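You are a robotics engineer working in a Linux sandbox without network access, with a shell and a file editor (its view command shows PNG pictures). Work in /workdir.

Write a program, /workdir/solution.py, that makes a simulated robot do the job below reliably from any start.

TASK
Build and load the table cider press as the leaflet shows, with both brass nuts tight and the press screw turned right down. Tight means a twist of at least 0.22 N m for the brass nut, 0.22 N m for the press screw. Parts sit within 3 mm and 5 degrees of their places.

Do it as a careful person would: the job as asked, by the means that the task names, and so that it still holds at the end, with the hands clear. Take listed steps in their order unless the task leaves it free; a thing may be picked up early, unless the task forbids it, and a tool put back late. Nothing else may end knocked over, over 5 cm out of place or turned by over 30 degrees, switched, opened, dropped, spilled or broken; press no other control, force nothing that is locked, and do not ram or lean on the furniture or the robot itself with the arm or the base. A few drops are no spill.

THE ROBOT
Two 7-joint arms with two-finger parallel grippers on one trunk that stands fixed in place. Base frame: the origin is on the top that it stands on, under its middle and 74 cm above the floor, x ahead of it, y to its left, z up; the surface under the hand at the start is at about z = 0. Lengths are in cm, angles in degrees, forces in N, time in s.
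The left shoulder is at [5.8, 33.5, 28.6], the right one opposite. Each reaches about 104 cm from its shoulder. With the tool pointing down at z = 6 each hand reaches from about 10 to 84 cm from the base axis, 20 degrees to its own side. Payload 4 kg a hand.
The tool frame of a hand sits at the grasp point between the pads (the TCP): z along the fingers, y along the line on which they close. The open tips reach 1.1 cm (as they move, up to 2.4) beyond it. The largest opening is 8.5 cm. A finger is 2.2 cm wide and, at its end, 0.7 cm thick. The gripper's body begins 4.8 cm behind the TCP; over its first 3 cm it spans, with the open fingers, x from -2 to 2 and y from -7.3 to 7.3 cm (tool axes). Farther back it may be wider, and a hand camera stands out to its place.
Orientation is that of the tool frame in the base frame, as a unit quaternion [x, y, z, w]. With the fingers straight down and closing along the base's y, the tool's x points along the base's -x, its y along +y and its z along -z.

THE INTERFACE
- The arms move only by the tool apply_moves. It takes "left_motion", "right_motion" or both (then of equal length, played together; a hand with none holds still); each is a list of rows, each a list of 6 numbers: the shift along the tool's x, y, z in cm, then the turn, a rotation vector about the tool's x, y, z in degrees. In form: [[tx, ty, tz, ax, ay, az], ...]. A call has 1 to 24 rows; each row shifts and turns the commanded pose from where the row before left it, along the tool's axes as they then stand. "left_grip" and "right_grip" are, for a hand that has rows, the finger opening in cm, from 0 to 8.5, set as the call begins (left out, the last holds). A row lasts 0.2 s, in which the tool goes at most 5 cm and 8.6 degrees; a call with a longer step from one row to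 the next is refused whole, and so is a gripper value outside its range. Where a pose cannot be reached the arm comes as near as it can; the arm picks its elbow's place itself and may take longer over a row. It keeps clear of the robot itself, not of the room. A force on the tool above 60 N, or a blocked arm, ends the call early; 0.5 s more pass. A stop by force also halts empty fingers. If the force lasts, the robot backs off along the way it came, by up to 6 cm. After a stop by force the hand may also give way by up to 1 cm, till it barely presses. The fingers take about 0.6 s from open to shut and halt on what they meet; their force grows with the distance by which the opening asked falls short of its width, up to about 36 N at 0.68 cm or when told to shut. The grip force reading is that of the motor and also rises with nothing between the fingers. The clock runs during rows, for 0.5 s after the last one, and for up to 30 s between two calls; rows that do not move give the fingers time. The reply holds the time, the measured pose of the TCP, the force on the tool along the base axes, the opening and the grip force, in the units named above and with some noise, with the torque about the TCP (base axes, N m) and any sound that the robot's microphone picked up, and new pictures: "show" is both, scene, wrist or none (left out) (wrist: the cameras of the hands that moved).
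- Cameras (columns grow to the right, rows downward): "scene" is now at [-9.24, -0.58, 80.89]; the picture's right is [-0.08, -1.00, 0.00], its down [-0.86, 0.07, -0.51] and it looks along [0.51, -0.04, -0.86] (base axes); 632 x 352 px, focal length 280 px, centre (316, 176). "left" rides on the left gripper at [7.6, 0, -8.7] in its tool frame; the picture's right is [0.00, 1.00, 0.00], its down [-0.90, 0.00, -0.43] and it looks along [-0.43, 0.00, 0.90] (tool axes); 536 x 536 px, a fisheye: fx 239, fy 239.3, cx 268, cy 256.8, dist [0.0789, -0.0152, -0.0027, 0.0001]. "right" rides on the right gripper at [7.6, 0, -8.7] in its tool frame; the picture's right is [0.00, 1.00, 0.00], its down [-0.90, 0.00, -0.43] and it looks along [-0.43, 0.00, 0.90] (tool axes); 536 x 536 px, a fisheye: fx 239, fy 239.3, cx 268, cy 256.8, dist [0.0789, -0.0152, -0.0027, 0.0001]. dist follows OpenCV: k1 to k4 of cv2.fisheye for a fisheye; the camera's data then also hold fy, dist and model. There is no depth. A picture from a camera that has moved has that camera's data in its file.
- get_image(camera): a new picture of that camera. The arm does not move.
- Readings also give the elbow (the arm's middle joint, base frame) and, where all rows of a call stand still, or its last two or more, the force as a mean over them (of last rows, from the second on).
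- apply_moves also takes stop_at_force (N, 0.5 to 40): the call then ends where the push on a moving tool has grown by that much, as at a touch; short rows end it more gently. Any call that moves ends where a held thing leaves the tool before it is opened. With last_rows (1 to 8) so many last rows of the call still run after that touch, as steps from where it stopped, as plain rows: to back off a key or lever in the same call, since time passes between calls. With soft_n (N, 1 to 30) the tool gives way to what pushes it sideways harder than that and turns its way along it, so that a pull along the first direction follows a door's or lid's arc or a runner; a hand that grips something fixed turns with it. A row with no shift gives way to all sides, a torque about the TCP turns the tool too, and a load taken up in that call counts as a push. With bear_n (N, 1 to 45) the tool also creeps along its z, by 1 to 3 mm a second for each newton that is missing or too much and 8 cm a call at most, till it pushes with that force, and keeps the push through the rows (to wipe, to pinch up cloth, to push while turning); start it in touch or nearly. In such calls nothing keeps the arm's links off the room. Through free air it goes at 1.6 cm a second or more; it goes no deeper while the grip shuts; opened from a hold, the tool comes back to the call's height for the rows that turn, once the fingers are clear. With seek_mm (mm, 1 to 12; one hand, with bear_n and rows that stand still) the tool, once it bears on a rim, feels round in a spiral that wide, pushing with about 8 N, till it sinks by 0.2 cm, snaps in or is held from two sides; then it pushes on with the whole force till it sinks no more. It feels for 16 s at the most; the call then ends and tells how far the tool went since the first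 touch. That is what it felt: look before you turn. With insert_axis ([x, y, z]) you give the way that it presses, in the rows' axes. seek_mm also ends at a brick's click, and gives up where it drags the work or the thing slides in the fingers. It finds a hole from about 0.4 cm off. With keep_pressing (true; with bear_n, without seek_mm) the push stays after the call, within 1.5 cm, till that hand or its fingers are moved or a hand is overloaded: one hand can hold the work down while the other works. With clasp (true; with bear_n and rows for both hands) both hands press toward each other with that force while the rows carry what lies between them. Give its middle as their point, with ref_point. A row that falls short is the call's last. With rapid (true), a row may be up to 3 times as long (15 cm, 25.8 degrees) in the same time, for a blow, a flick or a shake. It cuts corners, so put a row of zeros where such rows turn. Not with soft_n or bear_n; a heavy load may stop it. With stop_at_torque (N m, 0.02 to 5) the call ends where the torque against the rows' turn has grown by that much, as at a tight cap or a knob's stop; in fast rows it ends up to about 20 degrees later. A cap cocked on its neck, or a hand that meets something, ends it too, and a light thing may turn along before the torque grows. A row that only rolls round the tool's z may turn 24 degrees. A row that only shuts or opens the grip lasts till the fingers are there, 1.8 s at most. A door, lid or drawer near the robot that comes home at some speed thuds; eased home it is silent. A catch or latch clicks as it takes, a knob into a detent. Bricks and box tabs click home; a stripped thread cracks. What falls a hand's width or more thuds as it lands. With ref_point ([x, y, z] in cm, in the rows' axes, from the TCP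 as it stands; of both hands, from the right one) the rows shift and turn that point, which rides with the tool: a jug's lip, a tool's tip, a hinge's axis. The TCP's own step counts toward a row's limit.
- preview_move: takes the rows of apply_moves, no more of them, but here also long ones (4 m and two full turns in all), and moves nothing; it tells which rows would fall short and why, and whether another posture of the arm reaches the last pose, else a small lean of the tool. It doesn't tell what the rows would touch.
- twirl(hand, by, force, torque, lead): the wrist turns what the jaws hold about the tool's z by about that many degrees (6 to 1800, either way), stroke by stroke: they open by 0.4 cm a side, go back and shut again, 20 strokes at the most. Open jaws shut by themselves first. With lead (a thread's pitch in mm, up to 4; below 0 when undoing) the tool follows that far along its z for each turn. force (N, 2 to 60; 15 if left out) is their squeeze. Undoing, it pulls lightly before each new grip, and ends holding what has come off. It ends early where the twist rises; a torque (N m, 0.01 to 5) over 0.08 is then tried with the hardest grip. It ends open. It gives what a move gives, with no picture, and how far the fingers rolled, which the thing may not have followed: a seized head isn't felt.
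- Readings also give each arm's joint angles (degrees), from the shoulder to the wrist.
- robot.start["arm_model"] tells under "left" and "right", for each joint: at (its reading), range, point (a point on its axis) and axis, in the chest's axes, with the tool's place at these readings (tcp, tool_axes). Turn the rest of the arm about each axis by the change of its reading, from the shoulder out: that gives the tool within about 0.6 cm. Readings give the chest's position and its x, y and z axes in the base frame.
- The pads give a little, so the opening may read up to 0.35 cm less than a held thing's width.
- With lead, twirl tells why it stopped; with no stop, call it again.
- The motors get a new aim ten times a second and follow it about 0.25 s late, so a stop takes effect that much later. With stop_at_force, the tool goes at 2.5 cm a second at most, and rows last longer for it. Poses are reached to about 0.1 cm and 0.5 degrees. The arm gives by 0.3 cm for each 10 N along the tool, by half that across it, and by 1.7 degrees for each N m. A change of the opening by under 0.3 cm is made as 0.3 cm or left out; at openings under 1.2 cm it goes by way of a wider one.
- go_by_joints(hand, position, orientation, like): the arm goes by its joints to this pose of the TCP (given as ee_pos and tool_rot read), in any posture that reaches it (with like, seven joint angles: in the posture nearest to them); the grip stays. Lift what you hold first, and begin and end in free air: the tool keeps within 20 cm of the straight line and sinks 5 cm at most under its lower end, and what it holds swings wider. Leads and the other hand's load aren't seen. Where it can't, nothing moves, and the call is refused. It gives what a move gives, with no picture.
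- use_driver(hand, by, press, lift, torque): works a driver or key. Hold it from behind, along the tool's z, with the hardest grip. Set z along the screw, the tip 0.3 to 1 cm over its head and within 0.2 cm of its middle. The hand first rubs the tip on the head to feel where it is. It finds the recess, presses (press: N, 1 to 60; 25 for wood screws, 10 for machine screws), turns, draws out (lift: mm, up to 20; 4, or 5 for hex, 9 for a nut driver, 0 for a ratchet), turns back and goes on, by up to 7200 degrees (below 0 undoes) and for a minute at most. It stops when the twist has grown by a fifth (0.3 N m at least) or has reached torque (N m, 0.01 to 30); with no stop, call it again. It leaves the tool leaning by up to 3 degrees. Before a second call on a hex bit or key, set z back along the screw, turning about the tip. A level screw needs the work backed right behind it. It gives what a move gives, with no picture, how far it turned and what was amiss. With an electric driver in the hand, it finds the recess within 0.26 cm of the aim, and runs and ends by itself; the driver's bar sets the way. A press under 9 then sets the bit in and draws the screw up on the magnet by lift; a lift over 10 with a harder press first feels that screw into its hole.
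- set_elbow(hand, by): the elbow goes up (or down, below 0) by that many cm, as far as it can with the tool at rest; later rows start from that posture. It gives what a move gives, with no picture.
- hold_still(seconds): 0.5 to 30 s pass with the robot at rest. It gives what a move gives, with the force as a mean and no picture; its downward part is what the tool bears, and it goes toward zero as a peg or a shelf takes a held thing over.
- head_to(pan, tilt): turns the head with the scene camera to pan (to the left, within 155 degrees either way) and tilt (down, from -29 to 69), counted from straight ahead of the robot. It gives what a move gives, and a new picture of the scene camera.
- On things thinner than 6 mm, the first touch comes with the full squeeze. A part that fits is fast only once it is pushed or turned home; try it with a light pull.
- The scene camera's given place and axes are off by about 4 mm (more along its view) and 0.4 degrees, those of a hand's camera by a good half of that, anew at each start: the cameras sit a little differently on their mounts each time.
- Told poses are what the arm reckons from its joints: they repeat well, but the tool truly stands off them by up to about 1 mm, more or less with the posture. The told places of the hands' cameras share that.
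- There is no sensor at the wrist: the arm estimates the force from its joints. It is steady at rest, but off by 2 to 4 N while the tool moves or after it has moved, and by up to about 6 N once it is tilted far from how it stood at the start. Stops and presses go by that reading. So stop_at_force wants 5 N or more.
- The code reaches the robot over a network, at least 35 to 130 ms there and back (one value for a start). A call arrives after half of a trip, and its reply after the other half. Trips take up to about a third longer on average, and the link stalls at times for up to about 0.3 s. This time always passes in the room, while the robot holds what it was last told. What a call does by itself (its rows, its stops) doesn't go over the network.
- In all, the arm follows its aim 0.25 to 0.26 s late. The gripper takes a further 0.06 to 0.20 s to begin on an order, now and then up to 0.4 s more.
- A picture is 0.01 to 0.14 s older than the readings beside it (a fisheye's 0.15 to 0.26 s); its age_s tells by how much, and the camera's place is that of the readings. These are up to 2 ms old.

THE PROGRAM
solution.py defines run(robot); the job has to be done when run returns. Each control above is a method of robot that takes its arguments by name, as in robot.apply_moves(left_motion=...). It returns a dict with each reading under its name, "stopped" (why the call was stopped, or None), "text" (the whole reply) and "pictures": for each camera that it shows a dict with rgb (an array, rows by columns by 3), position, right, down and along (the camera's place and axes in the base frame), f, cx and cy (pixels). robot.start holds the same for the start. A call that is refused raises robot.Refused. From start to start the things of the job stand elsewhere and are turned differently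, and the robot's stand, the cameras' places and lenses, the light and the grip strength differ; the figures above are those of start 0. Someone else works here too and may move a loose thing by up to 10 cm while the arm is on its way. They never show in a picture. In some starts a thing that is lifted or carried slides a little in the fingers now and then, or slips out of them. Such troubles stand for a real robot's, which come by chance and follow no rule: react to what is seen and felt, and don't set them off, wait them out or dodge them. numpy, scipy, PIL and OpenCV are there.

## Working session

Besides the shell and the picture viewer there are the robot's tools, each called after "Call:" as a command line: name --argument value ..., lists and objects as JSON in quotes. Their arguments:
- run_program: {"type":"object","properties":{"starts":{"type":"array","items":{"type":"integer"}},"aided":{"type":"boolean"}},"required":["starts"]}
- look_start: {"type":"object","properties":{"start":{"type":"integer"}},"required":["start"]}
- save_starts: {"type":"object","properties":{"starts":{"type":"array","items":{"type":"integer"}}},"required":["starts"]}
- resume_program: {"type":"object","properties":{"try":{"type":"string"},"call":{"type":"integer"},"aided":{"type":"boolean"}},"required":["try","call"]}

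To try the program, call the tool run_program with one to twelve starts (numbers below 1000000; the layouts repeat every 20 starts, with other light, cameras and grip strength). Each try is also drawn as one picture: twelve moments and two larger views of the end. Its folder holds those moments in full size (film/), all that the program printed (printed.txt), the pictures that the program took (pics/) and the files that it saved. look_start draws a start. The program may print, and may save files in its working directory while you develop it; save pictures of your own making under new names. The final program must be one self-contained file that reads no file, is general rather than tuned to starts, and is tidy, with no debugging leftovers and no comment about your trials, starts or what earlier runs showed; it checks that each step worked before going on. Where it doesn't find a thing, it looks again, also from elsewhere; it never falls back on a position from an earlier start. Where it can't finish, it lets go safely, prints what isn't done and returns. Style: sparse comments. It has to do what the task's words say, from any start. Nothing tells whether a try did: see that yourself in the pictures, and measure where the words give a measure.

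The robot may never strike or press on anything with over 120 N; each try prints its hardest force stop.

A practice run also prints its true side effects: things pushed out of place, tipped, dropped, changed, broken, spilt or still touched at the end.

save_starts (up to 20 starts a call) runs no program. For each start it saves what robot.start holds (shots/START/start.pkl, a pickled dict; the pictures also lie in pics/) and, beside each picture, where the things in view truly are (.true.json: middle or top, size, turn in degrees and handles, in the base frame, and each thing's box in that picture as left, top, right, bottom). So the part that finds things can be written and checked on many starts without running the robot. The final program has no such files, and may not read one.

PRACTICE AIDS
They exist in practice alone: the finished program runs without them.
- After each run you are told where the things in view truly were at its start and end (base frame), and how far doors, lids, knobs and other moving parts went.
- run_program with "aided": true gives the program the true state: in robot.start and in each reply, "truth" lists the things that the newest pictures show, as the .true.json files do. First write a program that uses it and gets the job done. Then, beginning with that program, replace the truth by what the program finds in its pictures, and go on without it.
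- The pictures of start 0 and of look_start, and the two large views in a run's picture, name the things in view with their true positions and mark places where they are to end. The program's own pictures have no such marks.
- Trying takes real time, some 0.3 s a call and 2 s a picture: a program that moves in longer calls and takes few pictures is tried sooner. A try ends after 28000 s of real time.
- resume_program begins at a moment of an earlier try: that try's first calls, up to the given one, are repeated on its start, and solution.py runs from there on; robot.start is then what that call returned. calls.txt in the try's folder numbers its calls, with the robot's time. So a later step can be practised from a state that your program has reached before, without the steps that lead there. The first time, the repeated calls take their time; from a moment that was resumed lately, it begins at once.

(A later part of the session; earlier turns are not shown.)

```bash
cd /workdir && cat src/30_vision.py src/40_world.py
```

```text
# ---------------------------------------------------------------- pictures

TONES = {  # ranges of log(red / green), log(green / blue) and log(brightness)
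    'red': [(0.5, 3), (-0.3, 0.6), (3, 6)],
    'black': [(-0.15, 0.25), (-0.15, 0.25), (0, 4.5)],
    'wood': [(0.17, 0.6), (0.28, 0.8), (4, 5.4)],
    'pale': [(0, 0.31), (0.19, 0.6), (4.7, 6)],
    'teal': [(-0.3, -0.04), (-0.15, 0.2), (4.3, 5.5)],
    'brass': [(-0.02, 0.65), (0.65, 2), (3.3, 6)],
    'steel': [(-0.02, 0.28), (-0.1, 0.33), (3, 6)],
    'white': [(-0.03, 0.15), (-0.1, 0.15), (5, 6)],
}


def likeness(rgb, colour):
    r, g, b = np.moveaxis(np.log(rgb.clip(0) + 10), -1, 0)
    miss, glare = 0, (rgb[..., 1] - 235).clip(0) / 30
    for tone, (low, high), slack in zip((r - g, g - b, (r + g + b) / 3), TONES[colour], (0.035, 0.05 + glare, 0.2)):
        miss = miss + ((tone - tone.clip(low, high)) / slack) ** 2
    return np.exp(-miss / 2)


def edge_field(rgb, faint):
    """Edge strength from 0 to 1 as a complex number whose angle is twice that of the gradient."""
    light = cv2.blur(rgb.mean(-1), (5, 5)) + 40
    slope = (cv2.Scharr(rgb, -1, 1, 0) + 1j * cv2.Scharr(rgb, -1, 0, 1)) / (32 * light[..., None])
    return ((slope ** 2).sum(-1) / ((abs(slope) ** 2).sum(-1) + faint ** 2)).astype(np.complex64)


def sample(image, uv, how=cv2.INTER_LINEAR):
    flat = np.nan_to_num(uv).reshape(-1, 2).astype(np.float32)
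    grid = np.resize(flat, (len(flat) // 512 + 1, 512, 2))
    return cv2.remap(image, grid, None, how).reshape(-1, *image.shape[2:])[:len(flat)].reshape(
        uv.shape[:-1] + image.shape[2:])


class View:
    """A picture. For a hand's camera, mount is that hand's correction of the camera's place, shared by its views."""

    def __init__(self, picture, mount=None, tool=None, opening=0):
        u, _, v = np.linalg.svd(np.column_stack([picture[k] for k in ('right', 'down', 'along')]))
        self.told = pose(picture['position'], Rotation.from_matrix(u @ v).as_rotvec(degrees=True))
        self.mount = np.zeros(6) if mount is None else mount
        self.focal = picture['f'] + 1j * picture.get('fy', picture['f'])
        self.centre, self.bulge = picture['cx'] + 1j * picture['cy'], picture.get('dist')
        self.rgb = cv2.GaussianBlur(np.asarray(picture['rgb'], np.float32), (0, 0), 0.6)
        self.field = edge_field(cv2.GaussianBlur(self.rgb, (0, 0), 0.7), 0.03).view(np.float32).reshape(
            *self.rgb.shape[:2], 2)
        clear = np.ones(self.rgb.shape[:2], np.uint8)
        if tool is not None:
            clear = cv2.circle(0 * clear, (round(picture['cx']), round(picture['cy'])), round(1.14 * picture['f']), 1, -1)
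            for corners in finger_outlines(opening):
                cv2.fillConvexPoly(clear, cv2.convexHull(self.project(carry(tool, corners)).astype(np.int32)), 0)
        self.clear = cv2.erode(clear, np.ones((7, 7), np.uint8), borderValue=0)
        self.strange = np.ones_like(clear)

    @property
    def frame(self):
        return self.told @ pose(self.mount[:3], self.mount[3:])

    def project(self, points):
        frame = self.frame
        x, y, z = np.moveaxis((points - at(frame)) @ frame[:3, :3], -1, 0)
        scale = 1 / np.maximum(z, 1e-3)
        if self.bulge is not None:
            out = np.hypot(x, y) + 1e-9
            angle = np.arctan2(out, z)
            scale = angle * np.polyval([*self.bulge[::-1], 1], angle * angle) / out
        return np.stack([x * scale * self.focal.real + self.centre.real,
                         y * scale * self.focal.imag + self.centre.imag], -1)

    def shows(self, uv):
        return sample(self.clear, uv, cv2.INTER_NEAREST) > 0

    def trace(self, shape, T):
        """Edge points of a shape at one pose or many, their pixels, their normals there, and which are in view."""
        points, directions, facing = shape.seen_from(carry(inverse(T), at(self.frame)[None])[..., 0, :])
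        uv = self.project(carry(T, points))
        along = self.project(carry(T, points + 0.02 * directions)) - uv
        return points, uv, unit(along[..., ::-1] * [1, -1]), facing & self.shows(uv)

    def open_edges(self, thing, solids):
        points, uv, normals, seen = self.trace(thing.shape, thing.T)
        seen[seen] = ~solids.hides(carry(thing.T, points[seen]), at(self.frame))
        return points[seen], uv[seen], normals[seen], seen

    def explain(self, things):
        """Strikes out the edges that known things account for."""
        solids = Solids(things)
        self.strange[:] = 1
        for thing in things:
            if isinstance(thing.shape, Shape):
                points, uv, normals, _ = self.open_edges(thing, solids)
                half = 0.5 * thing.shape.gap * self.focal.real / length(carry(thing.T, points) - at(self.frame))
                along = normals[:, ::-1] * [1, -1] * half[:, None]
                cv2.polylines(self.strange, np.int32(np.stack([uv - along, uv + along], 1).round()), False, 0, 2)

    def merit(self, shape, T, opened):
        _, uv, normals, seen = self.trace(shape, T)
        field = sample(self.field, uv).view(np.complex64)[..., 0]
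        return ((field * (normals @ [1, -1j]) ** 2).real * (seen & opened)).sum(-1)

    def tints(self, thing, solids):
        """How well the thing's open upper faces have their colours."""
        points, normals = carry(thing.T, thing.shape.patches[:, 0]), thing.shape.patches[:, 1] @ thing.T[:3, :3].T
        uv, eye = self.project(points), at(self.frame)
        facing = ((unit(eye - points) * normals).sum(-1) > 0.3) & (normals[:, 2] > 0.5)
        seen = facing & self.shows(uv) & ~solids.hides(points, eye)
        rgb, colours = sample(self.rgb, uv[seen]), thing.shape.colours[seen]
        return [likeness(rgb[colours == colour], colour) for colour in set(colours)]

    def nearest_edges(self, uv, normals, reach):
        """Offset in pixels along each normal to the best edge within reach, and that edge's strength from 0 to 1."""
        steps = np.arange(-reach - 1.5, reach + 1.6, 0.5)
        line = uv[:, None] + steps[:, None] * normals[:, None]
        sides = [sample(self.rgb, line + k * normals[:, None, ::-1] * [1, -1], cv2.INTER_CUBIC) for k in (-1, 0, 1)]
        profile = sum(sides) / 3
        slope = length(profile[:, 2:] - profile[:, :-2])
        askew = length(sides[2] - sides[0])[:, 2:-2] / 2
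        peak = (slope[:, 1:-1] >= slope[:, 2:]) & (slope[:, 1:-1] > slope[:, :-2]) & (slope[:, 1:-1] > 1.5 * askew)
        merit = peak * np.sqrt(slope[:, 1:-1]) * np.exp(-0.5 * (steps[2:-2] / reach) ** 2)
        i, j = np.arange(len(uv)), merit.argmax(1)
        a, b, c = slope[i, j], slope[i, j + 1], slope[i, j + 2]
        contrast = (b / (profile[i, j + 2].mean(-1) + 40)) ** 2 * peak[i, j]
        return steps[j + 2] + (0.25 * (a - c) / np.minimum(a - 2 * b + c, -1e-6)).clip(-0.5, 0.5), \
            contrast / (contrast + 0.045 ** 2)


def about(T, pivot, x):
    """A pose changed by shifts and turns in a pivot's frame."""
    return pivot @ pose(x[..., :3], x[..., 3:]) @ inverse(pivot) @ T


def search(thing, views, others, spread, pivot=None, tries=1000):
    """Moves the thing to where its edges lie best, within a spread of shifts and turns."""
    pivot = pose(thing.middle) if pivot is None else pivot
    solids = Solids(others + [thing])
    opened = [view.open_edges(thing, solids)[3] for view in views]
    random = np.random.default_rng(1)
    best = np.zeros((1, 6))
    for share, count in ((1, tries), (0.3, tries // 2), (0.1, tries // 4)):
        x = np.vstack([best, best[np.arange(count) % len(best)] + random.uniform(-share, share, (count, 6)) * spread])
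        merit = sum(view.merit(thing.shape, about(thing.T, pivot, x), seen) for view, seen in zip(views, opened))
        best = x[np.argsort(-merit)[:8]]
    thing.T = about(thing.T, pivot, best[0])


def fit(thing, views, others, spread, pivot=None, reaches=(3, 2, 1.5, 1), calibrate=False):
    """Draws the thing's edges onto those in the pictures; spread tells how far it may be from where it is now.
    With calibrate, the mount of the views is corrected too."""
    pivot = pose(thing.middle) if pivot is None else pivot
    start, x = thing.T, np.r_[np.zeros(6), views[0].mount]
    stiffness = 1 / np.r_[np.maximum(spread, 1e-4), [0.25 if calibrate else 1e-4] * 6] ** 2
    for reach in reaches:
        solids = Solids(others + [thing])
        slopes, offsets, weights = [], [], []
        for view in views:
            points, uv, normals, _ = view.open_edges(thing, solids)
            points = carry(thing.T, points)
            offset, strength = view.nearest_edges(uv, normals, reach)
            pull = np.stack([((view.project(points + 0.01 * e) - uv) * normals).sum(-1) for e in np.eye(3)], -1) / 0.01
            slopes.append(np.hstack([sign * slope @ T[:3, :3] for sign, T in ((1, pivot), (-1, view.frame))
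                                     for slope in (pull, np.radians(np.cross(points - at(T), pull)))]))
            offsets.append(offset)
            weights.append(strength)
        J, offset, strength = np.vstack(slopes), np.concatenate(offsets), np.concatenate(weights)
        known = x * np.repeat([1, calibrate], 6)
        step = np.zeros(12)
        for tolerance in (1.5, 0.7, 0.4, 0.3):
            weight = strength / (1 + ((offset - J @ step) / (tolerance * reach)) ** 2) ** 2
            step = np.linalg.solve(J.T * weight @ J + np.diag(stiffness), J.T * weight @ offset - stiffness * known)
        x += step
        thing.T = about(start, pivot, x[:6])
        if calibrate:
            views[0].mount[:] = x[6:]


def proof(thing, views, others, new=False):
    """How well the pictures bear out the thing, from 0 to 1, or None if they show too little of it.
    Edges of all directions have to be there, and for a new thing known edges count for less."""
    solids = Solids(others + [thing])
    scores, counts, tints = [], [], [[0.5]]
    for view in views:
        _, uv, normals, _ = view.open_edges(thing, solids)
        offset, strength = view.nearest_edges(uv, normals, 1.5)
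        one, other = [sample(view.rgb, uv + (offset[:, None] + side) * normals) for side in (-2.5, 2.5)]
        step = (length(one - other) / ((one + other).mean(-1) / 2 + 40)) ** 2
        found = np.sqrt(strength) * step / (step + 0.1 ** 2) * np.exp(-(offset / 1.2) ** 4)
        if new:
            found *= 0.4 + 0.6 * sample(view.strange, uv + offset[:, None] * normals, cv2.INTER_NEAREST)
        weights = (normals @ heading(np.arange(0, 180, 15))[:, :2].T) ** 6
        mean = found.sum() / (len(found) + 1)
        scores.append(np.sqrt(mean * ((found @ weights + 2 * mean) / (weights.sum(0) + 2)).min()))
        counts.append(len(found))
        tints += view.tints(thing, solids)
    if sum(counts) < 0.09 * len(thing.shape.edges) * (len(views) if new else 1):
        return None
    return np.average(scores, weights=counts) * np.interp(np.concatenate(tints).mean(), [0, 0.5], [0.3, 1])


def best_views(views, place, count=5):
    shown = [view for view in views if view.shows(view.project(place[None]))[0]]
    return sorted(shown, key=lambda view: length((at(view.frame) - place) * [1.5, 1.5, 1]))[:count]


class Map:
    """The pictures laid over one another on a level plane, where things at that height come out sharp."""

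    def __init__(self, views, height, scale, colours, region):
        self.corner, self.scale = np.r_[region[0] - region[1], height], scale
        count = int(2 * region[1] * scale)
        coarse = (np.arange(count // 4) * 4 + 1.5) / scale
        points = self.corner + np.stack(np.broadcast_arrays(coarse, coarse[:, None], 0), -1)
        size = (count // 4 * 4,) * 2
        self.field, self.tints, total = 0, dict.fromkeys(colours, 0), 1e-3
        for view in views:
            ray = points - at(view.frame)
            uv = view.project(points).astype(np.float32)
            weight = view.shows(uv) * (30 / length(ray)) ** 2 * unit(ray)[..., 2].clip(max=0) ** 4
            weight = cv2.resize(cv2.erode(weight.astype(np.float32), np.ones((3, 3))), size)
            soft = cv2.GaussianBlur(view.rgb, (0, 0), max(0.1, view.focal.real / abs(ray[0, 0, 2]) / scale / 2.5))
            rgb, strange = [cv2.remap(image, cv2.resize(uv, size), None, cv2.INTER_LINEAR) for image in (soft, view.strange)]
            self.field = self.field + weight * strange * edge_field(rgb, 0.04)
            for colour in colours:
                self.tints[colour] = self.tints[colour] + weight * likeness(rgb, colour)
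            total = total + weight
        total += 0.03
        self.field = self.field / total
        self.tints = {colour: (tint / total).astype(np.float32) for colour, tint in self.tints.items()}

    def place(self, pixels):
        return self.corner + np.insert(np.asarray(pixels, float), 2, 0, -1) / self.scale

    def spread(self, image, points, weights):
        """The weighted sum of the image at these offsets from each pixel."""
        cells = np.round(points[:, :2] * self.scale).astype(int)
        edge = abs(cells).max()
        kernel = np.zeros((2 * edge + 1,) * 2, np.float32)
        np.add.at(kernel, (cells[:, 1] + edge, cells[:, 0] + edge), weights)
        return cv2.filter2D(image, -1, kernel, borderType=cv2.BORDER_CONSTANT)


def likely_poses(shape, rest, floor, views, region):
    """Poses of a shape that rests in a given way on a floor, by matching its look from above."""
    hull = carry(rest, shape.hull)
    rest = moved(rest, [*-(hull.min(0) + hull.max(0))[:2] / 2, floor - hull[:, 2].min()])
    alone, eye = Solids([Thing(shape, rest)]), 500 * UP
    points, directions, seen = shape.seen_from(carry(inverse(rest), eye[None])[0])
    points, directions = carry(rest, points), directions @ rest[:3, :3].T
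    seen &= ~alone.hides(points, eye) & (abs(directions[:, 2]) < 0.7)
    height = np.median(points[seen, 2])
    seen &= abs(points[:, 2] - height) < 2.5
    points, normals = points[seen], unit(directions[seen, :2]) @ [-1j, 1]
    patches = carry(rest, shape.patches[:, 0])
    up = (shape.patches[:, 1] @ rest[2, :3] > 0.5) & ~alone.hides(patches, eye) & (abs(patches[:, 2] - height) < 3.5)
    patches, colours = patches[up], shape.colours[up]
    size = length(points[:, :2]).max()
    scale = np.clip(20 / size, 1, 5)
    plan = Map(views, height, scale, set(colours), region)
    field = cv2.GaussianBlur(np.stack([plan.field.real, plan.field.imag], -1), (0, 0), 0.7)
    period = 360 / shape.turns if shape.turns else 1
    if lean(rest) > 1:
        period = 180 if shape is STAVE else 360
    yaws = np.linspace(0, period, int(np.radians(period) * size * scale / 2) + 1, endpoint=False)
    scores = []
    for yaw in yaws:
        wanted = (normals * np.exp(1j * np.radians(yaw))) ** 2 / len(normals)
        outline = carry(spin(yaw), points)
        edges = plan.spread(field[..., 0], outline, wanted.real) + plan.spread(field[..., 1], outline, wanted.imag)
        tint = sum(plan.spread(plan.tints[c], carry(spin(yaw), patches[colours == c]), 1 / (colours == c).sum())
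                   for c in plan.tints) / len(plan.tints)
        scores.append(edges * (0.4 + tint))
    best, which = np.max(scores, 0), np.argmax(scores, 0)
    peaks = np.argwhere((best == cv2.dilate(best, np.ones((7, 7)))) & (best > 0.1))
    peaks = peaks[np.argsort(-best[tuple(peaks.T)])[:60]]
    return [level(plan.place(p[::-1]) * FLAT, yaws[which[tuple(p)]]) @ rest for p in peaks]


# ---------------------------------------------------------------- what stands where

TABLE = Obstacle([Block(400, 400, -10, 0)])
MAST = Obstacle([Drum(4.8, 0, 5), Drum(3.1, 5, 10), Block(16, 5, 9.7, 12), Drum(1.7, 12, 80)])
COLUMN = Obstacle([Drum(4.6, 0, 22), Drum(6, 22, 36)])
WORKSPACE = np.array([48, -2]), 58
SURE, LIKELY = 0.47, 0.3
trust = operator.attrgetter('trust')


def floors_for(shape):
    return [STICK_TOP] * (shape is WASHER) + [MAT_TOP] + [0] * (shape in PARTS)


class World:
    def __init__(self, shoulders):
        self.things = [Thing(TABLE, pose()), Thing(MAST, pose())] + [Thing(COLUMN, pose(p * FLAT)) for p in shoulders]
        self.misses, self.leaflet = [], np.zeros((1, 2), np.float32)

    def all(self, shape):
        return [thing for thing in self.things if thing.shape is shape]

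    def loose(self, shape):
        return [thing for thing in self.all(shape) if not thing.on]

    def seated(self, shape):
        return [thing for thing in self.all(shape) if isinstance(thing.on, Thing)]

    def missing(self, shapes):
        return [shape for shape in shapes if sum(thing.trust >= SURE for thing in self.all(shape)) < shape.count]

    def without(self, *things):
        return [thing for thing in self.things if thing not in things]

    def floor(self, points):
        """The height of the mat or the table under the points."""
        on_mat = [(abs(carry(inverse(mat.T), points)) < MAT.hull.max(0))[..., :2].all(-1) for mat in self.all(MAT)]
        return MAT_TOP * on_mat[0] if on_mat else np.full(points.shape[:-1], MAT_TOP)

    def floors_under(self, thing):
        floors = set(self.floor(thing.hull))
        return list(floors) + [STICK_TOP] * (thing.shape is WASHER and MAT_TOP in floors)

    def taken(self, thing, least=0):
        """Whether much of the thing lies inside others that are trusted at least so much."""
        core = carry(thing.T, thing.shape.patches[:, 0] - 0.12 * thing.shape.patches[:, 1])
        others = [other for other in self.without(thing) if other.shape not in (TABLE, MAT) and other.trust >= least]
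        return (Solids(others, bulk=True).distance(core) < 0.1).mean() > 0.4

    def credit(self, thing):
        """A find counts for less far from the mat, in the leaflet's drawings and where the hand found nothing."""
        misses = sum(shape is thing.shape and length(place - thing.middle) < 2 for shape, place in self.misses)
        away = Solids(self.all(MAT), bulk=True).distance(thing.middle * FLAT, 40) if self.all(MAT) else 0
        drawn = cv2.pointPolygonTest(self.leaflet, thing.middle[:2].tolist(), False) > 0
        return 0.85 ** misses * np.interp(away, [12, 40], [1, 0.6]) * (not drawn)

    def laid(self, thing):
        """The thing set flat on the nearest floor."""
        up, middle = thing.T[2, :3], pose(thing.shape.middle)
        i = abs(up).argmax()
        T = turned(thing.T @ middle, swing(axis(thing.T, i) * np.sign(up[i]), UP)) @ inverse(middle)
        rise = np.array(self.floors_under(thing)) - carry(T, thing.shape.hull)[:, 2].min()
        return Thing(thing.shape, raised(T, rise[abs(rise).argmin()]), flat=True)

    def refit(self, thing, views, reaches=(3, 2, 1.5, 1)):
        """Corrects a known pose. Tells how well the views bear it out, or None if they hide the thing."""
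        views, others = best_views(views, thing.middle), self.without(thing)
        if not views:
            return None
        fit(thing, views, others, [0.3, 0.3, 0, 0, 0, 4] if thing.flat else [0.1, 0.1, 0.04, 0.7, 0.7, 2],
            reaches=reaches)
        return proof(thing, views, others)

    def track(self, thing, views, spread):
        """Looks for a known thing within a spread of its pose. Tells how well the views bear it out there."""
        others = [other for other in self.without(thing) if other.on is not thing]
        search(thing, views[:3], others, spread, thing.T, 1500)
        fit(thing, views, self.without(thing), np.multiply(spread, 0.3), thing.T)
        return proof(thing, views, self.without(thing)) or 0

    def locate(self, thing, views, askew=False):
        """Corrects a rough pose, that may be far askew. Tells how well the views bear it out."""
        views, new = best_views(views, thing.middle), thing not in self.things
        others = [other for other in self.without(thing) if other.trust >= SURE]
        thing.flat, thing.trust = False, 0
        if not views:
            return 0
        if askew or thing.shape is RING:
            spread = [0.4, 0.4, 0.4 * askew, 11 * askew, 11 * askew, 180 / thing.shape.turns if thing.shape.turns > 4 else 6]
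            search(thing, views[:3], others, spread, thing.T @ pose(thing.shape.middle), 1000 if askew else 200)
        fit(thing, views, others, [0.3, 0.3, 0.2, 2, 2, 8], reaches=(4, 3, 2, 1.5, 1))
        thing.trust, flat = proof(thing, views, others, new) or 0, self.laid(thing)
        if thing.shape in FIXTURES or length(flat.hull - thing.hull).max() < 0.9:
            fit(flat, views, others, [0.3, 0.3, 0, 0, 0, 4])
            score = proof(flat, views, others, new) or 0
            if thing.shape in FIXTURES or score > thing.trust - 0.05:
                thing.T, thing.flat, thing.trust = flat.T, True, score
        thing.trust *= self.credit(thing)
        return thing.trust

    def find(self, shape, views, region):
        """Adds those things of a shape that are missing and that the views show. Doubtful ones stand in for
        missing ones until those are found."""
        doubtful = []
        for rest, floor in itertools.product(shape.rests, floors_for(shape)):
            while self.missing([shape]) and self.scan(shape, rest, floor, views, region, doubtful):
                pass
        tries = 4 * (shape in PARTS)
        for thing in sorted(doubtful, key=trust)[::-1] * bool(self.missing([shape])):
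            if tries and not self.taken(thing):
                tries, other = tries - 1, Thing(shape, thing.T)
                if self.locate(other, views, askew=True) > thing.trust + 0.03:
                    thing = other
            if thing.trust > LIKELY and not self.taken(thing):
                self.things.append(thing)
        keep = shape.count + bool(self.missing([shape]))
        self.things = self.without(*sorted(self.all(shape), key=trust)[:-keep])
        if shape is WASHER:
            self.add_stick()

    def strike(self, thing):
        self.things.remove(thing)
        self.misses.append((thing.shape, thing.middle))

    def add_stick(self):
        for a, b in itertools.combinations([w.middle for w in self.loose(WASHER) if w.middle[2] > STICK_TOP], 2):
            if abs(length(b - a) - 6) < 1 and not self.all(STICK):
                self.things.append(Thing(STICK, level((a + b) / 2 * FLAT, bearing(b - a))))

    def review(self, views, region):
        """Brings what stands in a region up to date."""
        gone = []
        for thing in [thing for shape in FIXTURES + PARTS for thing in self.loose(shape)]:
            if (abs(thing.middle[:2] - region[0]) < region[1]).all():
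                score = self.refit(thing, views)
                if thing.shape is BASE and score is not None and score < SURE:
                    score = self.track(thing, best_views(views, thing.middle), [1.5, 1.5, 0, 0, 0, 8])
                if score is not None and score < min(LIKELY, 0.7 * thing.trust):
                    gone.append(thing)
        base, = self.all(BASE)
        self.things = self.without(*gone)
        if base in gone:
            self.follow_base(base, views, region)
        for shape in self.missing(FIXTURES[1:] + PARTS):
            if shape in PARTS or any(thing.shape is shape for thing in gone):
                self.find(shape, views, region)

    def follow_base(self, base, views, region):
        """Finds the base where it has gone to, with all that is built on it."""
        alone = World([])
        alone.things += self.all(MAT)
        alone.find(BASE, views, region)
        for found in sorted(alone.all(BASE), key=trust)[-1:]:
            base.T = found.T @ spin(180 * (axis(found.T, 0) @ axis(base.T, 0) < 0))
        self.things.append(base)

    def scan(self, shape, rest, floor, views, region, doubtful):
        """Tries the likeliest places of one way to rest. Tells whether that gave a sure find."""
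        sure = [thing for thing in self.things if thing.trust >= SURE]
        for view in views:
            view.explain(sure)
        failures, found = 0, False
        for T in likely_poses(shape, rest, floor, views, region):
            thing = Thing(shape, T, trust=0)
            if failures > 3 or not self.missing([shape]):
                break
            if floor in self.floors_under(thing) and self.credit(thing) and not self.taken(thing, SURE):
                if self.locate(thing, views) < SURE:
                    doubtful.append(thing)
                    failures += 1
                elif not self.taken(thing, SURE):
                    self.things.append(thing)
                    self.things = [other for other in self.things if other.trust >= SURE or not self.taken(other)]
                    found = True
        return found

    def find_mat(self, views, region):
        plan = Map(views, MAT_TOP, 2, ['teal'], region)
        inside = np.stack(np.broadcast_arrays(*np.ix_(*[np.arange(-half, half, 0.5) for half in MAT.hull.max(0)[:2]]), 0), -1)
        cover = np.array([plan.spread(plan.tints['teal'], carry(spin(yaw), inside.reshape(-1, 3)), 1) for yaw in range(180)])
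        yaw, row, column = np.unravel_index(cover.argmax(), cover.shape)
        mat = Thing(MAT, level(plan.place([column, row]) * FLAT, yaw), flat=True)
        fit(mat, views, self.without(*self.all(MAT)), [0.5, 0.5, 0, 0, 0, 1], reaches=(6, 4, 3, 2))
        self.things = self.without(*self.all(MAT)) + [mat]

    def fence_leaflet(self, views, region):
        """Puts walls round the large white sheet, as it shows on the table."""
        plan = Map(views, 0, 2, ['white'], region)
        pixels = np.argwhere(plan.tints['white'] > 0.4)
        pixels = pixels[Solids(self.without(*self.all(TABLE)), bulk=True).distance(plan.place(pixels[:, ::-1])) > 2]
        mask = np.zeros(plan.field.shape, np.uint8)
        mask[tuple(pixels.T)] = 1
        for how, size in (cv2.MORPH_OPEN, 2), (cv2.MORPH_CLOSE, 9), (cv2.MORPH_OPEN, 9):
            mask = cv2.morphologyEx(mask, how, np.ones((size, size)))
        outlines = cv2.findContours(mask, cv2.RETR_EXTERNAL, cv2.CHAIN_APPROX_SIMPLE)[0]
        for outline in sorted(outlines, key=cv2.contourArea)[-1:]:
            corners = plan.place(cv2.approxPolyDP(cv2.convexHull(outline), 2, True)[:, 0])
            self.leaflet = corners[:, :2].astype(np.float32)
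            for a, b in zip(corners, np.roll(corners, 1, 0)):
                wall = Obstacle([Block(0.1, 0.1, -1, 0)], bulk=[Block(length(b - a), 1, 0, 26)])
                self.things.append(Thing(wall, level((a + b) / 2, bearing(b - a))))
```

```bash
cd /workdir && cat src/50_arm.py src/60_plan.py
```

```text
# ---------------------------------------------------------------- arms

STILL = np.zeros(6)
TOUCH = 6.5
CAMERA = np.array([7.6, 0, -8.7])


class Arm:
    """One arm with its hand. T is the tool's measured pose, and every move is reckoned from it."""

    def __init__(self, robot, side):
        self.robot, self.side, self.reading = robot, side, robot.start
        self.mount, self.load, self.width = np.zeros(6), None, 0
        model = robot.start['arm_model'][side]
        points = np.vstack([model['point'], model['tcp']]) + robot.start['chest position']
        axes, links = np.array(model['axis']), np.diff(points[[1, 3, 5, 7]], axis=0)
        self.shoulder = np.r_[points[0, :2], points[1, 2]]
        self.upper, self.fore, self.hand = length(links)
        self.sense = np.sign(axes[6] @ links[2])
        self.park = self.upright(self.shoulder + [24, 20 * np.sign(self.shoulder[1]), 9], 0)

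    @property
    def T(self):
        turn = Rotation.from_quat(self.reading[self.side + '_tool_rot']).as_rotvec(degrees=True)
        return pose(self.reading[self.side + '_ee_pos'], turn)

    @property
    def opening(self):
        return self.reading[self.side + '_opening']

    @property
    def roll(self):
        return self.sense * self.reading[self.side + '_joint angles'][6]

    @property
    def holding(self):
        return self.load is not None and self.opening > self.width - 0.55

    def posture(self, T):
        """Joint angles with the elbow on top, and how far (cm) the pose lies inside the arm's reach."""
        z = axis(T, 2)
        span = at(T) - self.hand * z - self.shoulder
        far, out = length(span), heading(bearing(span))
        reach = np.clip(far, self.upper - self.fore + 0.1, self.upper + self.fore - 0.1)
        bend = np.arccos((reach ** 2 - self.upper ** 2 - self.fore ** 2) / (2 * self.upper * self.fore))
        rise = np.radians(angle_between(span, UP)) - np.arcsin(self.fore * np.sin(bend) / reach)
        fore = np.sin(rise + bend)[..., None] * out + np.cos(rise + bend)[..., None] * UP
        hinge, wrist = np.cross(UP, out), unit(np.cross(fore, z))

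        def round_about(a, b, c):
            return np.degrees(np.arctan2((np.cross(a, b) * c).sum(-1), (a * b).sum(-1)))

        q = np.stack([bearing(span), np.degrees(rise), 0 * far, np.degrees(bend), round_about(hinge, wrist, fore),
                      angle_between(fore, z), round_about(-wrist, axis(T, 1), z)], -1)
        by_mast = self.shoulder + out * np.clip(-out @ self.shoulder, 0, length(span * FLAT))[..., None]
        room = np.min([far - 25.5, self.upper + self.fore - 1.2 - far, length(span * FLAT) - 12,
                       (112 - q[..., 5]) / 4, (q[..., 5] - 10) / 4, (135 - abs(q[..., 4])) / 4,
                       (125 - abs(q[..., 0])) / 4, length(by_mast * FLAT) - 9.5], 0)
        return q, room

    def effort(self, T, rise=0):
        """What it costs to work at these poses and so far above them, and the last joint's angle there."""
        (q, room), (higher, room_above) = self.posture(T), self.posture(raised(T, rise))
        room, roll = np.minimum(room, room_above), np.maximum(abs(q[..., 6]), abs(higher[..., 6]))
        tilt = 180 - lean(T)
        cost = 0.04 * tilt + 0.3 * (4 - room).clip(0) + 0.03 * (roll - 125).clip(0)
        return np.where((room > 0) & (roll < 155) & (tilt < 56), cost, np.inf), q[..., 6]

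    def upright(self, place, roll):
        """The tool pointing down at a place, with the last joint at an angle."""
        return down(place, self.posture(down(place, 0))[0][6] - roll)

    def inward(self, T):
        """The level direction in which the wrist comes to the middle of its reach."""
        span = (at(T) - self.hand * axis(T, 2) - self.shoulder) * FLAT
        return unit(span) * np.sign(42 - length(span))[..., None]

    def sweep(self, places, goal):
        """Poses along a line of places; the tool turns between the second and the last but one of them, the
        way round that keeps the last joint off its stops."""
        start = self.T
        leans = [swing(-UP, axis(T, 2)) for T in (start, goal)]
        yaws = [bearing(axis(turned(T, -s), 0)) for T, s in zip((start, goal), leans)]
        q0, q1 = self.posture(start)[0], self.posture(goal)[0]
        q0[6] = self.roll + wrap(q0[6] - self.roll)
        expected = (q1 - q0)[0] - (q1 - q0)[6]
        yaw = expected + wrap(yaws[1] - yaws[0] - expected)
        places = np.array(places)
        gaps = length(np.diff(places, axis=0))
        share = np.r_[0, gaps[1:-1] + 1e-3, 0]
        share /= share.sum()
        cost = np.maximum(gaps, share * (abs(yaw) + length(leans[1] - leans[0])) / 4) + 1e-6
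        knots = np.r_[0, np.cumsum(cost)]
        s = np.unique(np.r_[np.linspace(0, knots[-1], int(knots[-1] / 1.5) + 2), knots])
        part = np.interp(s, knots, np.r_[0, np.cumsum(share)])
        line = np.stack([np.interp(s, knots, c) for c in places.T], -1)
        path = turned(down(line, yaws[0] + part * yaw), leans[0] + part[:, None] * (leans[1] - leans[0]))
        rolls = np.unwrap(np.r_[q0[6], self.posture(path)[0][:, 6]], period=360)[1:]
        limit = max(160, abs(rolls[0]))
        return path @ spin(rolls.clip(-limit, limit) - rolls)

    def call(self, control, **options):
        self.reading = getattr(self.robot, control)(**options)
        if self.load and not self.holding:
            raise Trouble(f'the {self.load.shape.name} slipped out', self.load.middle)
        return self.reading['stopped']

    def send(self, rows, grip=None, **options):
        options[self.side + '_motion'] = np.array(rows, float).tolist()
        if grip is not None:
            options[self.side + '_grip'] = float(np.clip(grip, 0, 8.5))
        return self.call('apply_moves', **options)

    def follow(self, path, step, grip=None, **options):
        """Runs along the poses, slower at the ends and round corners. Tells why, if it was stopped on the way."""
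        steps = inverse(path[:-1]) @ path[1:]
        turns, shifts = turn_of(steps), length(at(steps))
        spans = np.maximum(shifts / step, length(turns) / 8.2) + 1e-9
        knots = np.r_[0, np.cumsum(spans)]
        if step > 1:
            ways, kept = np.diff(at(path), axis=0), shifts > 0.01
            bends = knots[1:][kept][:-1][angle_between(ways[kept][:-1], ways[kept][1:]) > 30]
            away = abs(knots[1:] - spans / 2 - np.r_[0, bends, knots[-1]][:, None]).min(0)
            knots = np.r_[0, np.cumsum(spans / np.minimum(0.3 + 0.6 * away, 1))]
        s = np.linspace(0, knots[-1], int(knots[-1]) + 2)
        i = np.minimum(np.searchsorted(knots, s, 'right') - 1, len(steps) - 1)
        part = ((s - knots[i]) / (knots[i + 1] - knots[i]))[:, None]
        poses = path[i] @ pose(at(steps)[i] * part, turns[i] * part)
        steps = inverse(poses[:-1]) @ poses[1:]
        rows = np.hstack([at(steps), turn_of(steps)])
        for done in range(0, len(rows), 24):
            stopped = self.send(rows[done:done + 24], grip, **options)
            if stopped:
                return stopped
        return None

    def line(self, goal, step=3, **options):
        return self.follow(between(self.T, goal), step, **options)

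    def feel(self, goal, step):
        """Goes to the goal unless something is in the way; a stop counts once it comes twice at one place."""
        for _ in range(4):
            before = at(self.T)
            if not self.line(goal, step, stop_at_force=TOUCH):
                return True
            if length(at(self.T) - before) < 0.12 or length(at(self.T) - at(goal)) < 0.3:
                break
            step = min(step, 0.2)
        return False

    def off(self, goal):
        error = inverse(goal) @ self.T
        return max(length(at(error)), length(turn_of(error)) / 5)

    def grip(self, opening):
        self.send([STILL], opening)

    def look(self):
        self.send([STILL] * 2, show='wrist')
        return View(self.reading['pictures'][self.side], self.mount, self.T, self.opening)

    def mind_elbow(self):
        q = self.posture(self.T)[0]
        wanted = self.shoulder + self.upper * axis(spin(q[0]) @ pitch(q[1]), 2)
        if length(wanted - self.reading[self.side + '_elbow']) > 7:
            self.call('set_elbow', hand=self.side, by=20)

    def spheres(self, opening):
        """The hand and what it holds."""
        hand = hand_spheres(opening, min(opening, self.opening))
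        if not self.load:
            return hand
        return np.vstack([hand, np.insert(carry(self.load.local, self.load.shape.hull), 3, 0, 1)])


# ---------------------------------------------------------------- planning

PITCHES = np.array([0, 12, -12, 24, -24, 36, -36, 45, -45, 52, -52])
RISES = np.array([0, 0.2, 0.4, 0.6, 0.8, 1.1, 1.6, 2.3, 3.2, 4.3, 5.5, 7, 9, 11, 13])
HOVER = 5
IDLE_ARM = Obstacle([Drum(9, -3, 50)])
Plan = collections.namedtuple('Plan', 'cost arm grasp seat')


class Seat(Thing):
    """A pose that a part is to take, in the press or on a free spot."""

    def __init__(self, shape, T, on=None, entry=0, drop=0.2, cost=0):
        super().__init__(shape, T, on=on)
        self.entry, self.drop, self.cost = entry, drop, cost
        self.above = 11.5 if shape is STAVE and on else entry + 3.5


class Grasp:
    """A thing's pose in the tool frame, and the width between the jaws."""

    def __init__(self, thing, hold, width, cost=0):
        self.thing, self.hold, self.width, self.cost = thing, hold, width, cost

    def tool(self, T=None):
        return (self.thing.T if T is None else T) @ inverse(self.hold)


def tightness(gaps, radii):
    cost = 0.3 * (1 - gaps / (0.8 + 0.5 * radii)).clip(0) ** 2
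    return np.where(gaps > 0.1 * radii, cost, np.inf).sum(-1)


class Planner:
    def __init__(self, world, arms):
        self.world, self.arms = world, arms
        self.unseen, self.failed = [Thing(Obstacle([Block(400, 400, 0, 26)]), pose())], []

    def obstacles(self, arm, *but):
        idle = [Thing(IDLE_ARM, pose(at(other.park))) for other in self.arms if other is not arm]
        return Solids(self.world.without(arm.load, *but) + idle + self.unseen, bulk=True)

    def seats(self, step):
        """The places of a step that are still open, in every turn that the part may have. The staves next to
        the posts come first, as the fingers have room there only while the neighbours are missing."""
        anchor, base = self.world.all(step.on)[0], self.world.all(BASE)[0]
        filled = [thing.middle for thing in self.world.seated(step.shape)]
        seats = [Seat(step.shape, T @ turn, anchor, step.entry, step.drop)
                 for T in step.places for turn in alike(step.shape, step.turns)]
        seats = [seat for seat in seats if all(length(seat.middle - place) > 2.5 for place in filled)]
        return [seat for seat in seats if abs((seat.middle - at(base.T)) @ axis(base.T, 1)) < 2] or seats

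    def spots(self, thing, stood):
        """Roomy places on the mat where a thing can be set down: upright, or as it stood, or as it is held."""
        shape, mat = thing.shape, self.world.all(MAT)[0]
        places = carry(mat.T, mesh(range(-42, 43, 3), range(-12, 13, 3), [MAT_TOP]))
        others = Solids(self.world.without(thing, mat, *self.world.all(TABLE)), bulk=True)
        room = others.distance(places + UP / 2, 25) - shape.size
        costs = np.where(room > 1, 0.4 * (8 - room).clip(0) + 0.02 * length(places - thing.middle), np.inf)
        ways = [(T, 0, 0.2) for T in alike(shape, 1) if shape is not SCREW]
        ways += [(stood, 16, 0.2)] * bool(lean(stood) > 45)
        ways += [(down((0, 0, 0), 0) @ thing.local, 40, 2.3)] * isinstance(thing.on, Arm)
        seats = [Seat(shape, stood, entry=4, drop=1.1)] * bool(shape is SCREW and lean(stood) < 45)
        for _ in range(6):
            best = costs.argmin()
            for (T, cost, drop), yaw in itertools.product(ways, range(0, 360, 30)):
                hull = carry(spin(yaw) @ T, shape.hull)
                foot = (hull.min(0) + hull.max(0)) / 2 * FLAT + hull.min(0) * UP
                seats.append(Seat(shape, moved(spin(yaw) @ T, places[best] - foot), drop=drop, cost=cost + costs[best]))
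            costs[length(places - places[best]) < 7] = np.inf
        return seats

    def grasps(self, thing):
        """Ways to take a thing. Staves that lie come before those that stand, as they need more room in the ring."""
        later = 8 * (thing.shape is STAVE and abs(thing.T[2, 2]) > 0.7)
        for point, angle, width, bite, cost in thing.shape.grips:
            site, across = carry(thing.T, point[None])[0], thing.T[:3, :3] @ heading(angle)
            for y in [across, -across] * bool(abs(across[2]) < 0.3):
                frame, z, tip = pose(site), unit(y * y[2] - UP), finger_tip(width)
                frame[:3, :3] = np.column_stack([np.cross(y, z), y, z])
                tools = frame @ pitch(PITCHES) @ pose((bite - tip) * UP)
                corners = carry(tools, mesh((-1.15, 1.15), (-width / 2 - 1.2, width / 2 + 1.2), [tip]))
                lifts = (self.world.floor(corners) + 0.13 - corners[..., 2]).max(-1).clip(0)
                for tool in raised(tools, lifts)[corners[..., 2].min(-1) + lifts < site[2] - 0.15]:
                    hold = inverse(tool) @ thing.T
                    unseen = carry(hold, thing.shape.middle[None])[0, 0] < -1.5
                    tried = sum(length(at(T) - at(tool)) < 1 and length(turn_of(inverse(T) @ tool)) < 20
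                                for T in self.failed)
                    yield Grasp(thing, hold, width, cost + 3 * abs(y[2]) + 1.5 * unseen + 3 * tried + later)

    def jaws(self, grasp, T, around, drop=0, slack=0):
        """The cost, the opening and the height at which the hand best comes to or leaves a thing at a pose."""
        line, itself = raised(grasp.tool(T), RISES), Solids([Thing(grasp.thing.shape, T)], bulk=True)
        shut = around.gaps(line, hand_spheres(grasp.width, grasp.width))
        choices = [(np.inf, grasp.width + 0.9, 0)]
        for gap, cost in (1.8, 0), (0.9, 0.6):
            hand = hand_spheres(grasp.width + gap, grasp.width)
            if itself.gaps(line, hand).min() > 0 and choices[-1][0] > cost:
                gaps = np.minimum.accumulate(np.minimum(shut, around.gaps(line, hand))[::-1])[::-1]
                costs = (cost + tightness(gaps + slack, hand[:, 3]) + 1.5 * RISES)[RISES <= drop]
                choices.append((costs.min(), grasp.width + gap, RISES[costs.argmin()]))
        return min(choices)

    def best(self, grasps, seats, arms, working):
        """The cheapest way to bring one of the things to one of the seats, or None."""
        if not grasps or not seats:
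            return None
        holds = np.array([inverse(grasp.hold) for grasp in grasps])
        starts, ends = np.array([grasp.thing.T for grasp in grasps]) @ holds, np.array([seat.T for seat in seats])
        i, j = np.nonzero(axis(holds, 2) @ ends[:, 2, :3].T < -0.55)
        basic = np.array([grasp.cost + 6 * (grasp.thing.trust < SURE) for grasp in grasps])[i] + \
            np.array([seat.cost for seat in seats])[j]
        costs = []
        for arm in arms:
            (taking, roll), (leaving, last) = arm.effort(starts, HOVER), arm.effort(ends[j] @ holds[i], seats[0].above)
            taking = np.zeros(1) if arm.load else taking + 0.003 * abs(roll - arm.roll)
            costs.append(basic + taking[i] + leaving + 0.003 * abs(last - roll[i]) + (arm is not working))
        around = functools.lru_cache(None)(self.obstacles)

        @functools.lru_cache(None)
        def take(arm, grasp):
            return 0 if arm.load else self.jaws(grasp, grasp.thing.T, around(arm, grasp.thing))[0]

        best, costs = Plan(np.inf, None, None, None), np.array(costs)
        for a, k in zip(*np.unravel_index(np.argsort(costs, None), costs.shape)):
            cost, arm, grasp, seat = costs[a, k], arms[a], grasps[i[k]], seats[j[k]]
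            if cost >= best.cost - 0.3:
                break
            cost += take(arm, grasp)
            if cost < best.cost - 0.3:
                cost += self.jaws(grasp, seat.T, around(arm, grasp.thing), seat.drop)[0]
                if cost < best.cost:
                    best = Plan(cost, arm, grasp, seat)
        return best if best.arm else None

    def fetch(self, step, things, arms, working):
        """A plan that seats one of the things or, failing that, sets one down where it is easier to take."""
        plan = self.best([grasp for thing in things for grasp in self.grasps(thing)], self.seats(step), arms, working)
        if plan and plan.grasp.thing.trust >= SURE:
            return plan
        detours = [self.detour(step, thing, arms, working) for thing in things if thing.trust >= SURE or not plan]
        return min(filter(None, detours), key=first, default=plan)

    def detour(self, step, thing, arms, working):
        """A plan that sets the thing down, if possible on a spot from which it can be seated."""
        grasps, stood, spots, plans = list(self.grasps(thing)), thing.T, self.spots(thing, thing.T), []
        while len(plans) < 10 and (plan := self.best(grasps, spots, arms, working)):
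            thing.T = plan.seat.T
            onward = self.best(list(self.grasps(thing)), self.seats(step), self.arms, plan.arm)
            thing.T = stood
            if onward:
                return plan
            plans.append(plan._replace(cost=plan.cost + 20))
            for spot in spots:
                spot.cost += 3 * (length(turn_of(inverse(spot.T) @ plan.seat.T)) < 45) + 20 * (spot is plan.seat)
        return plans[0] if plans else None

    def vantage(self, arm, poses, costs):
        """The cheapest of the poses that is free and in reach, and its cost."""
        effort, roll = arm.effort(poses)
        costs, around = costs + effort + 0.004 * abs(roll - arm.roll), self.obstacles(arm)
        for i in np.argsort(costs)[:np.isfinite(costs).sum()]:
            if around.gaps(poses[i], arm.spheres(8.5)).min() > 2:
                return poses[i], costs[i]
        return None, np.inf

    def outlook(self, arm, place, height):
        """A pose from which the hand's camera looks down on a place."""
        yaw, tilt, back, rise = mesh(range(0, 360, 30), (0, 15, 30), (0, 6, 12, 18, 26, 34), (0, 5, 10, 16)).T
        eyes = place * FLAT + np.outer(height + rise, UP) + np.outer(back, arm.inward(down(place, 0)))
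        poses = down(eyes, yaw) @ pitch(tilt) @ pose(-CAMERA)
        return self.vantage(arm, poses, 0.15 * (back + rise) + 0.04 * angle_between(place - eyes, axis(poses, 2)))

    def peek(self, arm, grasp):
        """A pose on the way down to a grasp that clears all loose things and gives a view of the thing."""
        tool, place = grasp.tool(), grasp.thing.middle
        rise, back, pull = mesh((4, 7, 10, 14, 19, 25), (7, 3, 0, -4), (0, 6, 12)).T
        shifts = np.outer(rise, UP) - np.outer(back, unit(axis(tool, 0) * FLAT)) + np.outer(pull, arm.inward(tool))
        poses = moved(tool, shifts + HOVER * UP)
        aside = angle_between(place - at(poses @ pose(CAMERA)), axis(tool, 2))
        costs = np.where(aside < 33, 0.1 * (rise + pull - back) + 0.5 * (15.5 - at(poses)[:, 2]).clip(0), np.inf)
        return min(self.vantage(arm, poses, costs - 100), self.outlook(arm, place, 28), key=operator.itemgetter(1))[0]

    def route(self, arm, goal, opening):
        """Up, across and down again, as low as keeps clear of everything; the way is bent where it has to be."""
        ends, spheres, around = np.array([arm.T, goal]), arm.spheres(opening), self.obstacles(arm)
        hang = (at(ends)[:, 2:] - carry(ends, spheres[:, :3])[..., 2] + spheres[:, 3]).max()
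        near = np.minimum(around.gaps(ends, spheres).min(-1) - 0.2, 0.05)
        across = np.diff(at(ends), axis=0)[0] * FLAT

        def corners(height, bow):
            tops = []
            for end in ends:
                top = raised(end, max(height + hang, at(ends)[:, 2].max() * (height == 0), at(end)[2]) - at(end)[2])
                pulled = moved(top, np.outer(range(0, 30, 2), arm.inward(top)))
                tops.append(at(pulled[np.argmax(arm.posture(pulled)[1] > min(0.3, arm.posture(end)[1] - 0.01))]))
            return np.array([tops[0], (tops[0] + tops[1]) / 2 + bow * unit(np.cross(UP, across)), tops[1]])

        def judged(places):
            path = arm.sweep([at(ends[0]), *places, at(goal)], goal)
            away = length((at(path) - at(ends)[:, None]) * FLAT)
            turn = length(turn_of(inverse(ends)[:, None] @ path))
            margin = np.minimum((near[:, None] + 0.4 * away + 0.04 * turn).min(0), 2)
            spare = np.minimum(arm.posture(path)[1] + 0.7 - min(0, arm.posture(ends[0])[1]),
                               around.gaps(path, spheres).min(-1) - margin)
            return spare.min() + 0.02 * spare.clip(max=0).sum(), places, path

        heights = [0] * bool(length(across) < 13) + [13.5, 17, 20.5, 24, 29, 34]
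        ways = sorted(mesh(heights, (0, 10, -10, 20, -20)).tolist(), key=lambda way: way[0] + 0.6 * abs(way[1]))
        best, random = (-np.inf, None, None), np.random.default_rng(0)
        for way in ways + [None] * 200:
            places = corners(*way) if way else best[1] + random.normal(0, 3, (3, 3)) * (random.random((3, 1)) < 0.6)
            best = max(best, judged(places), key=first)
            if best[0] >= 0:
                break
        if best[0] < -1.5:
            raise Trouble('no free way for the hand')
        return best[2]
```

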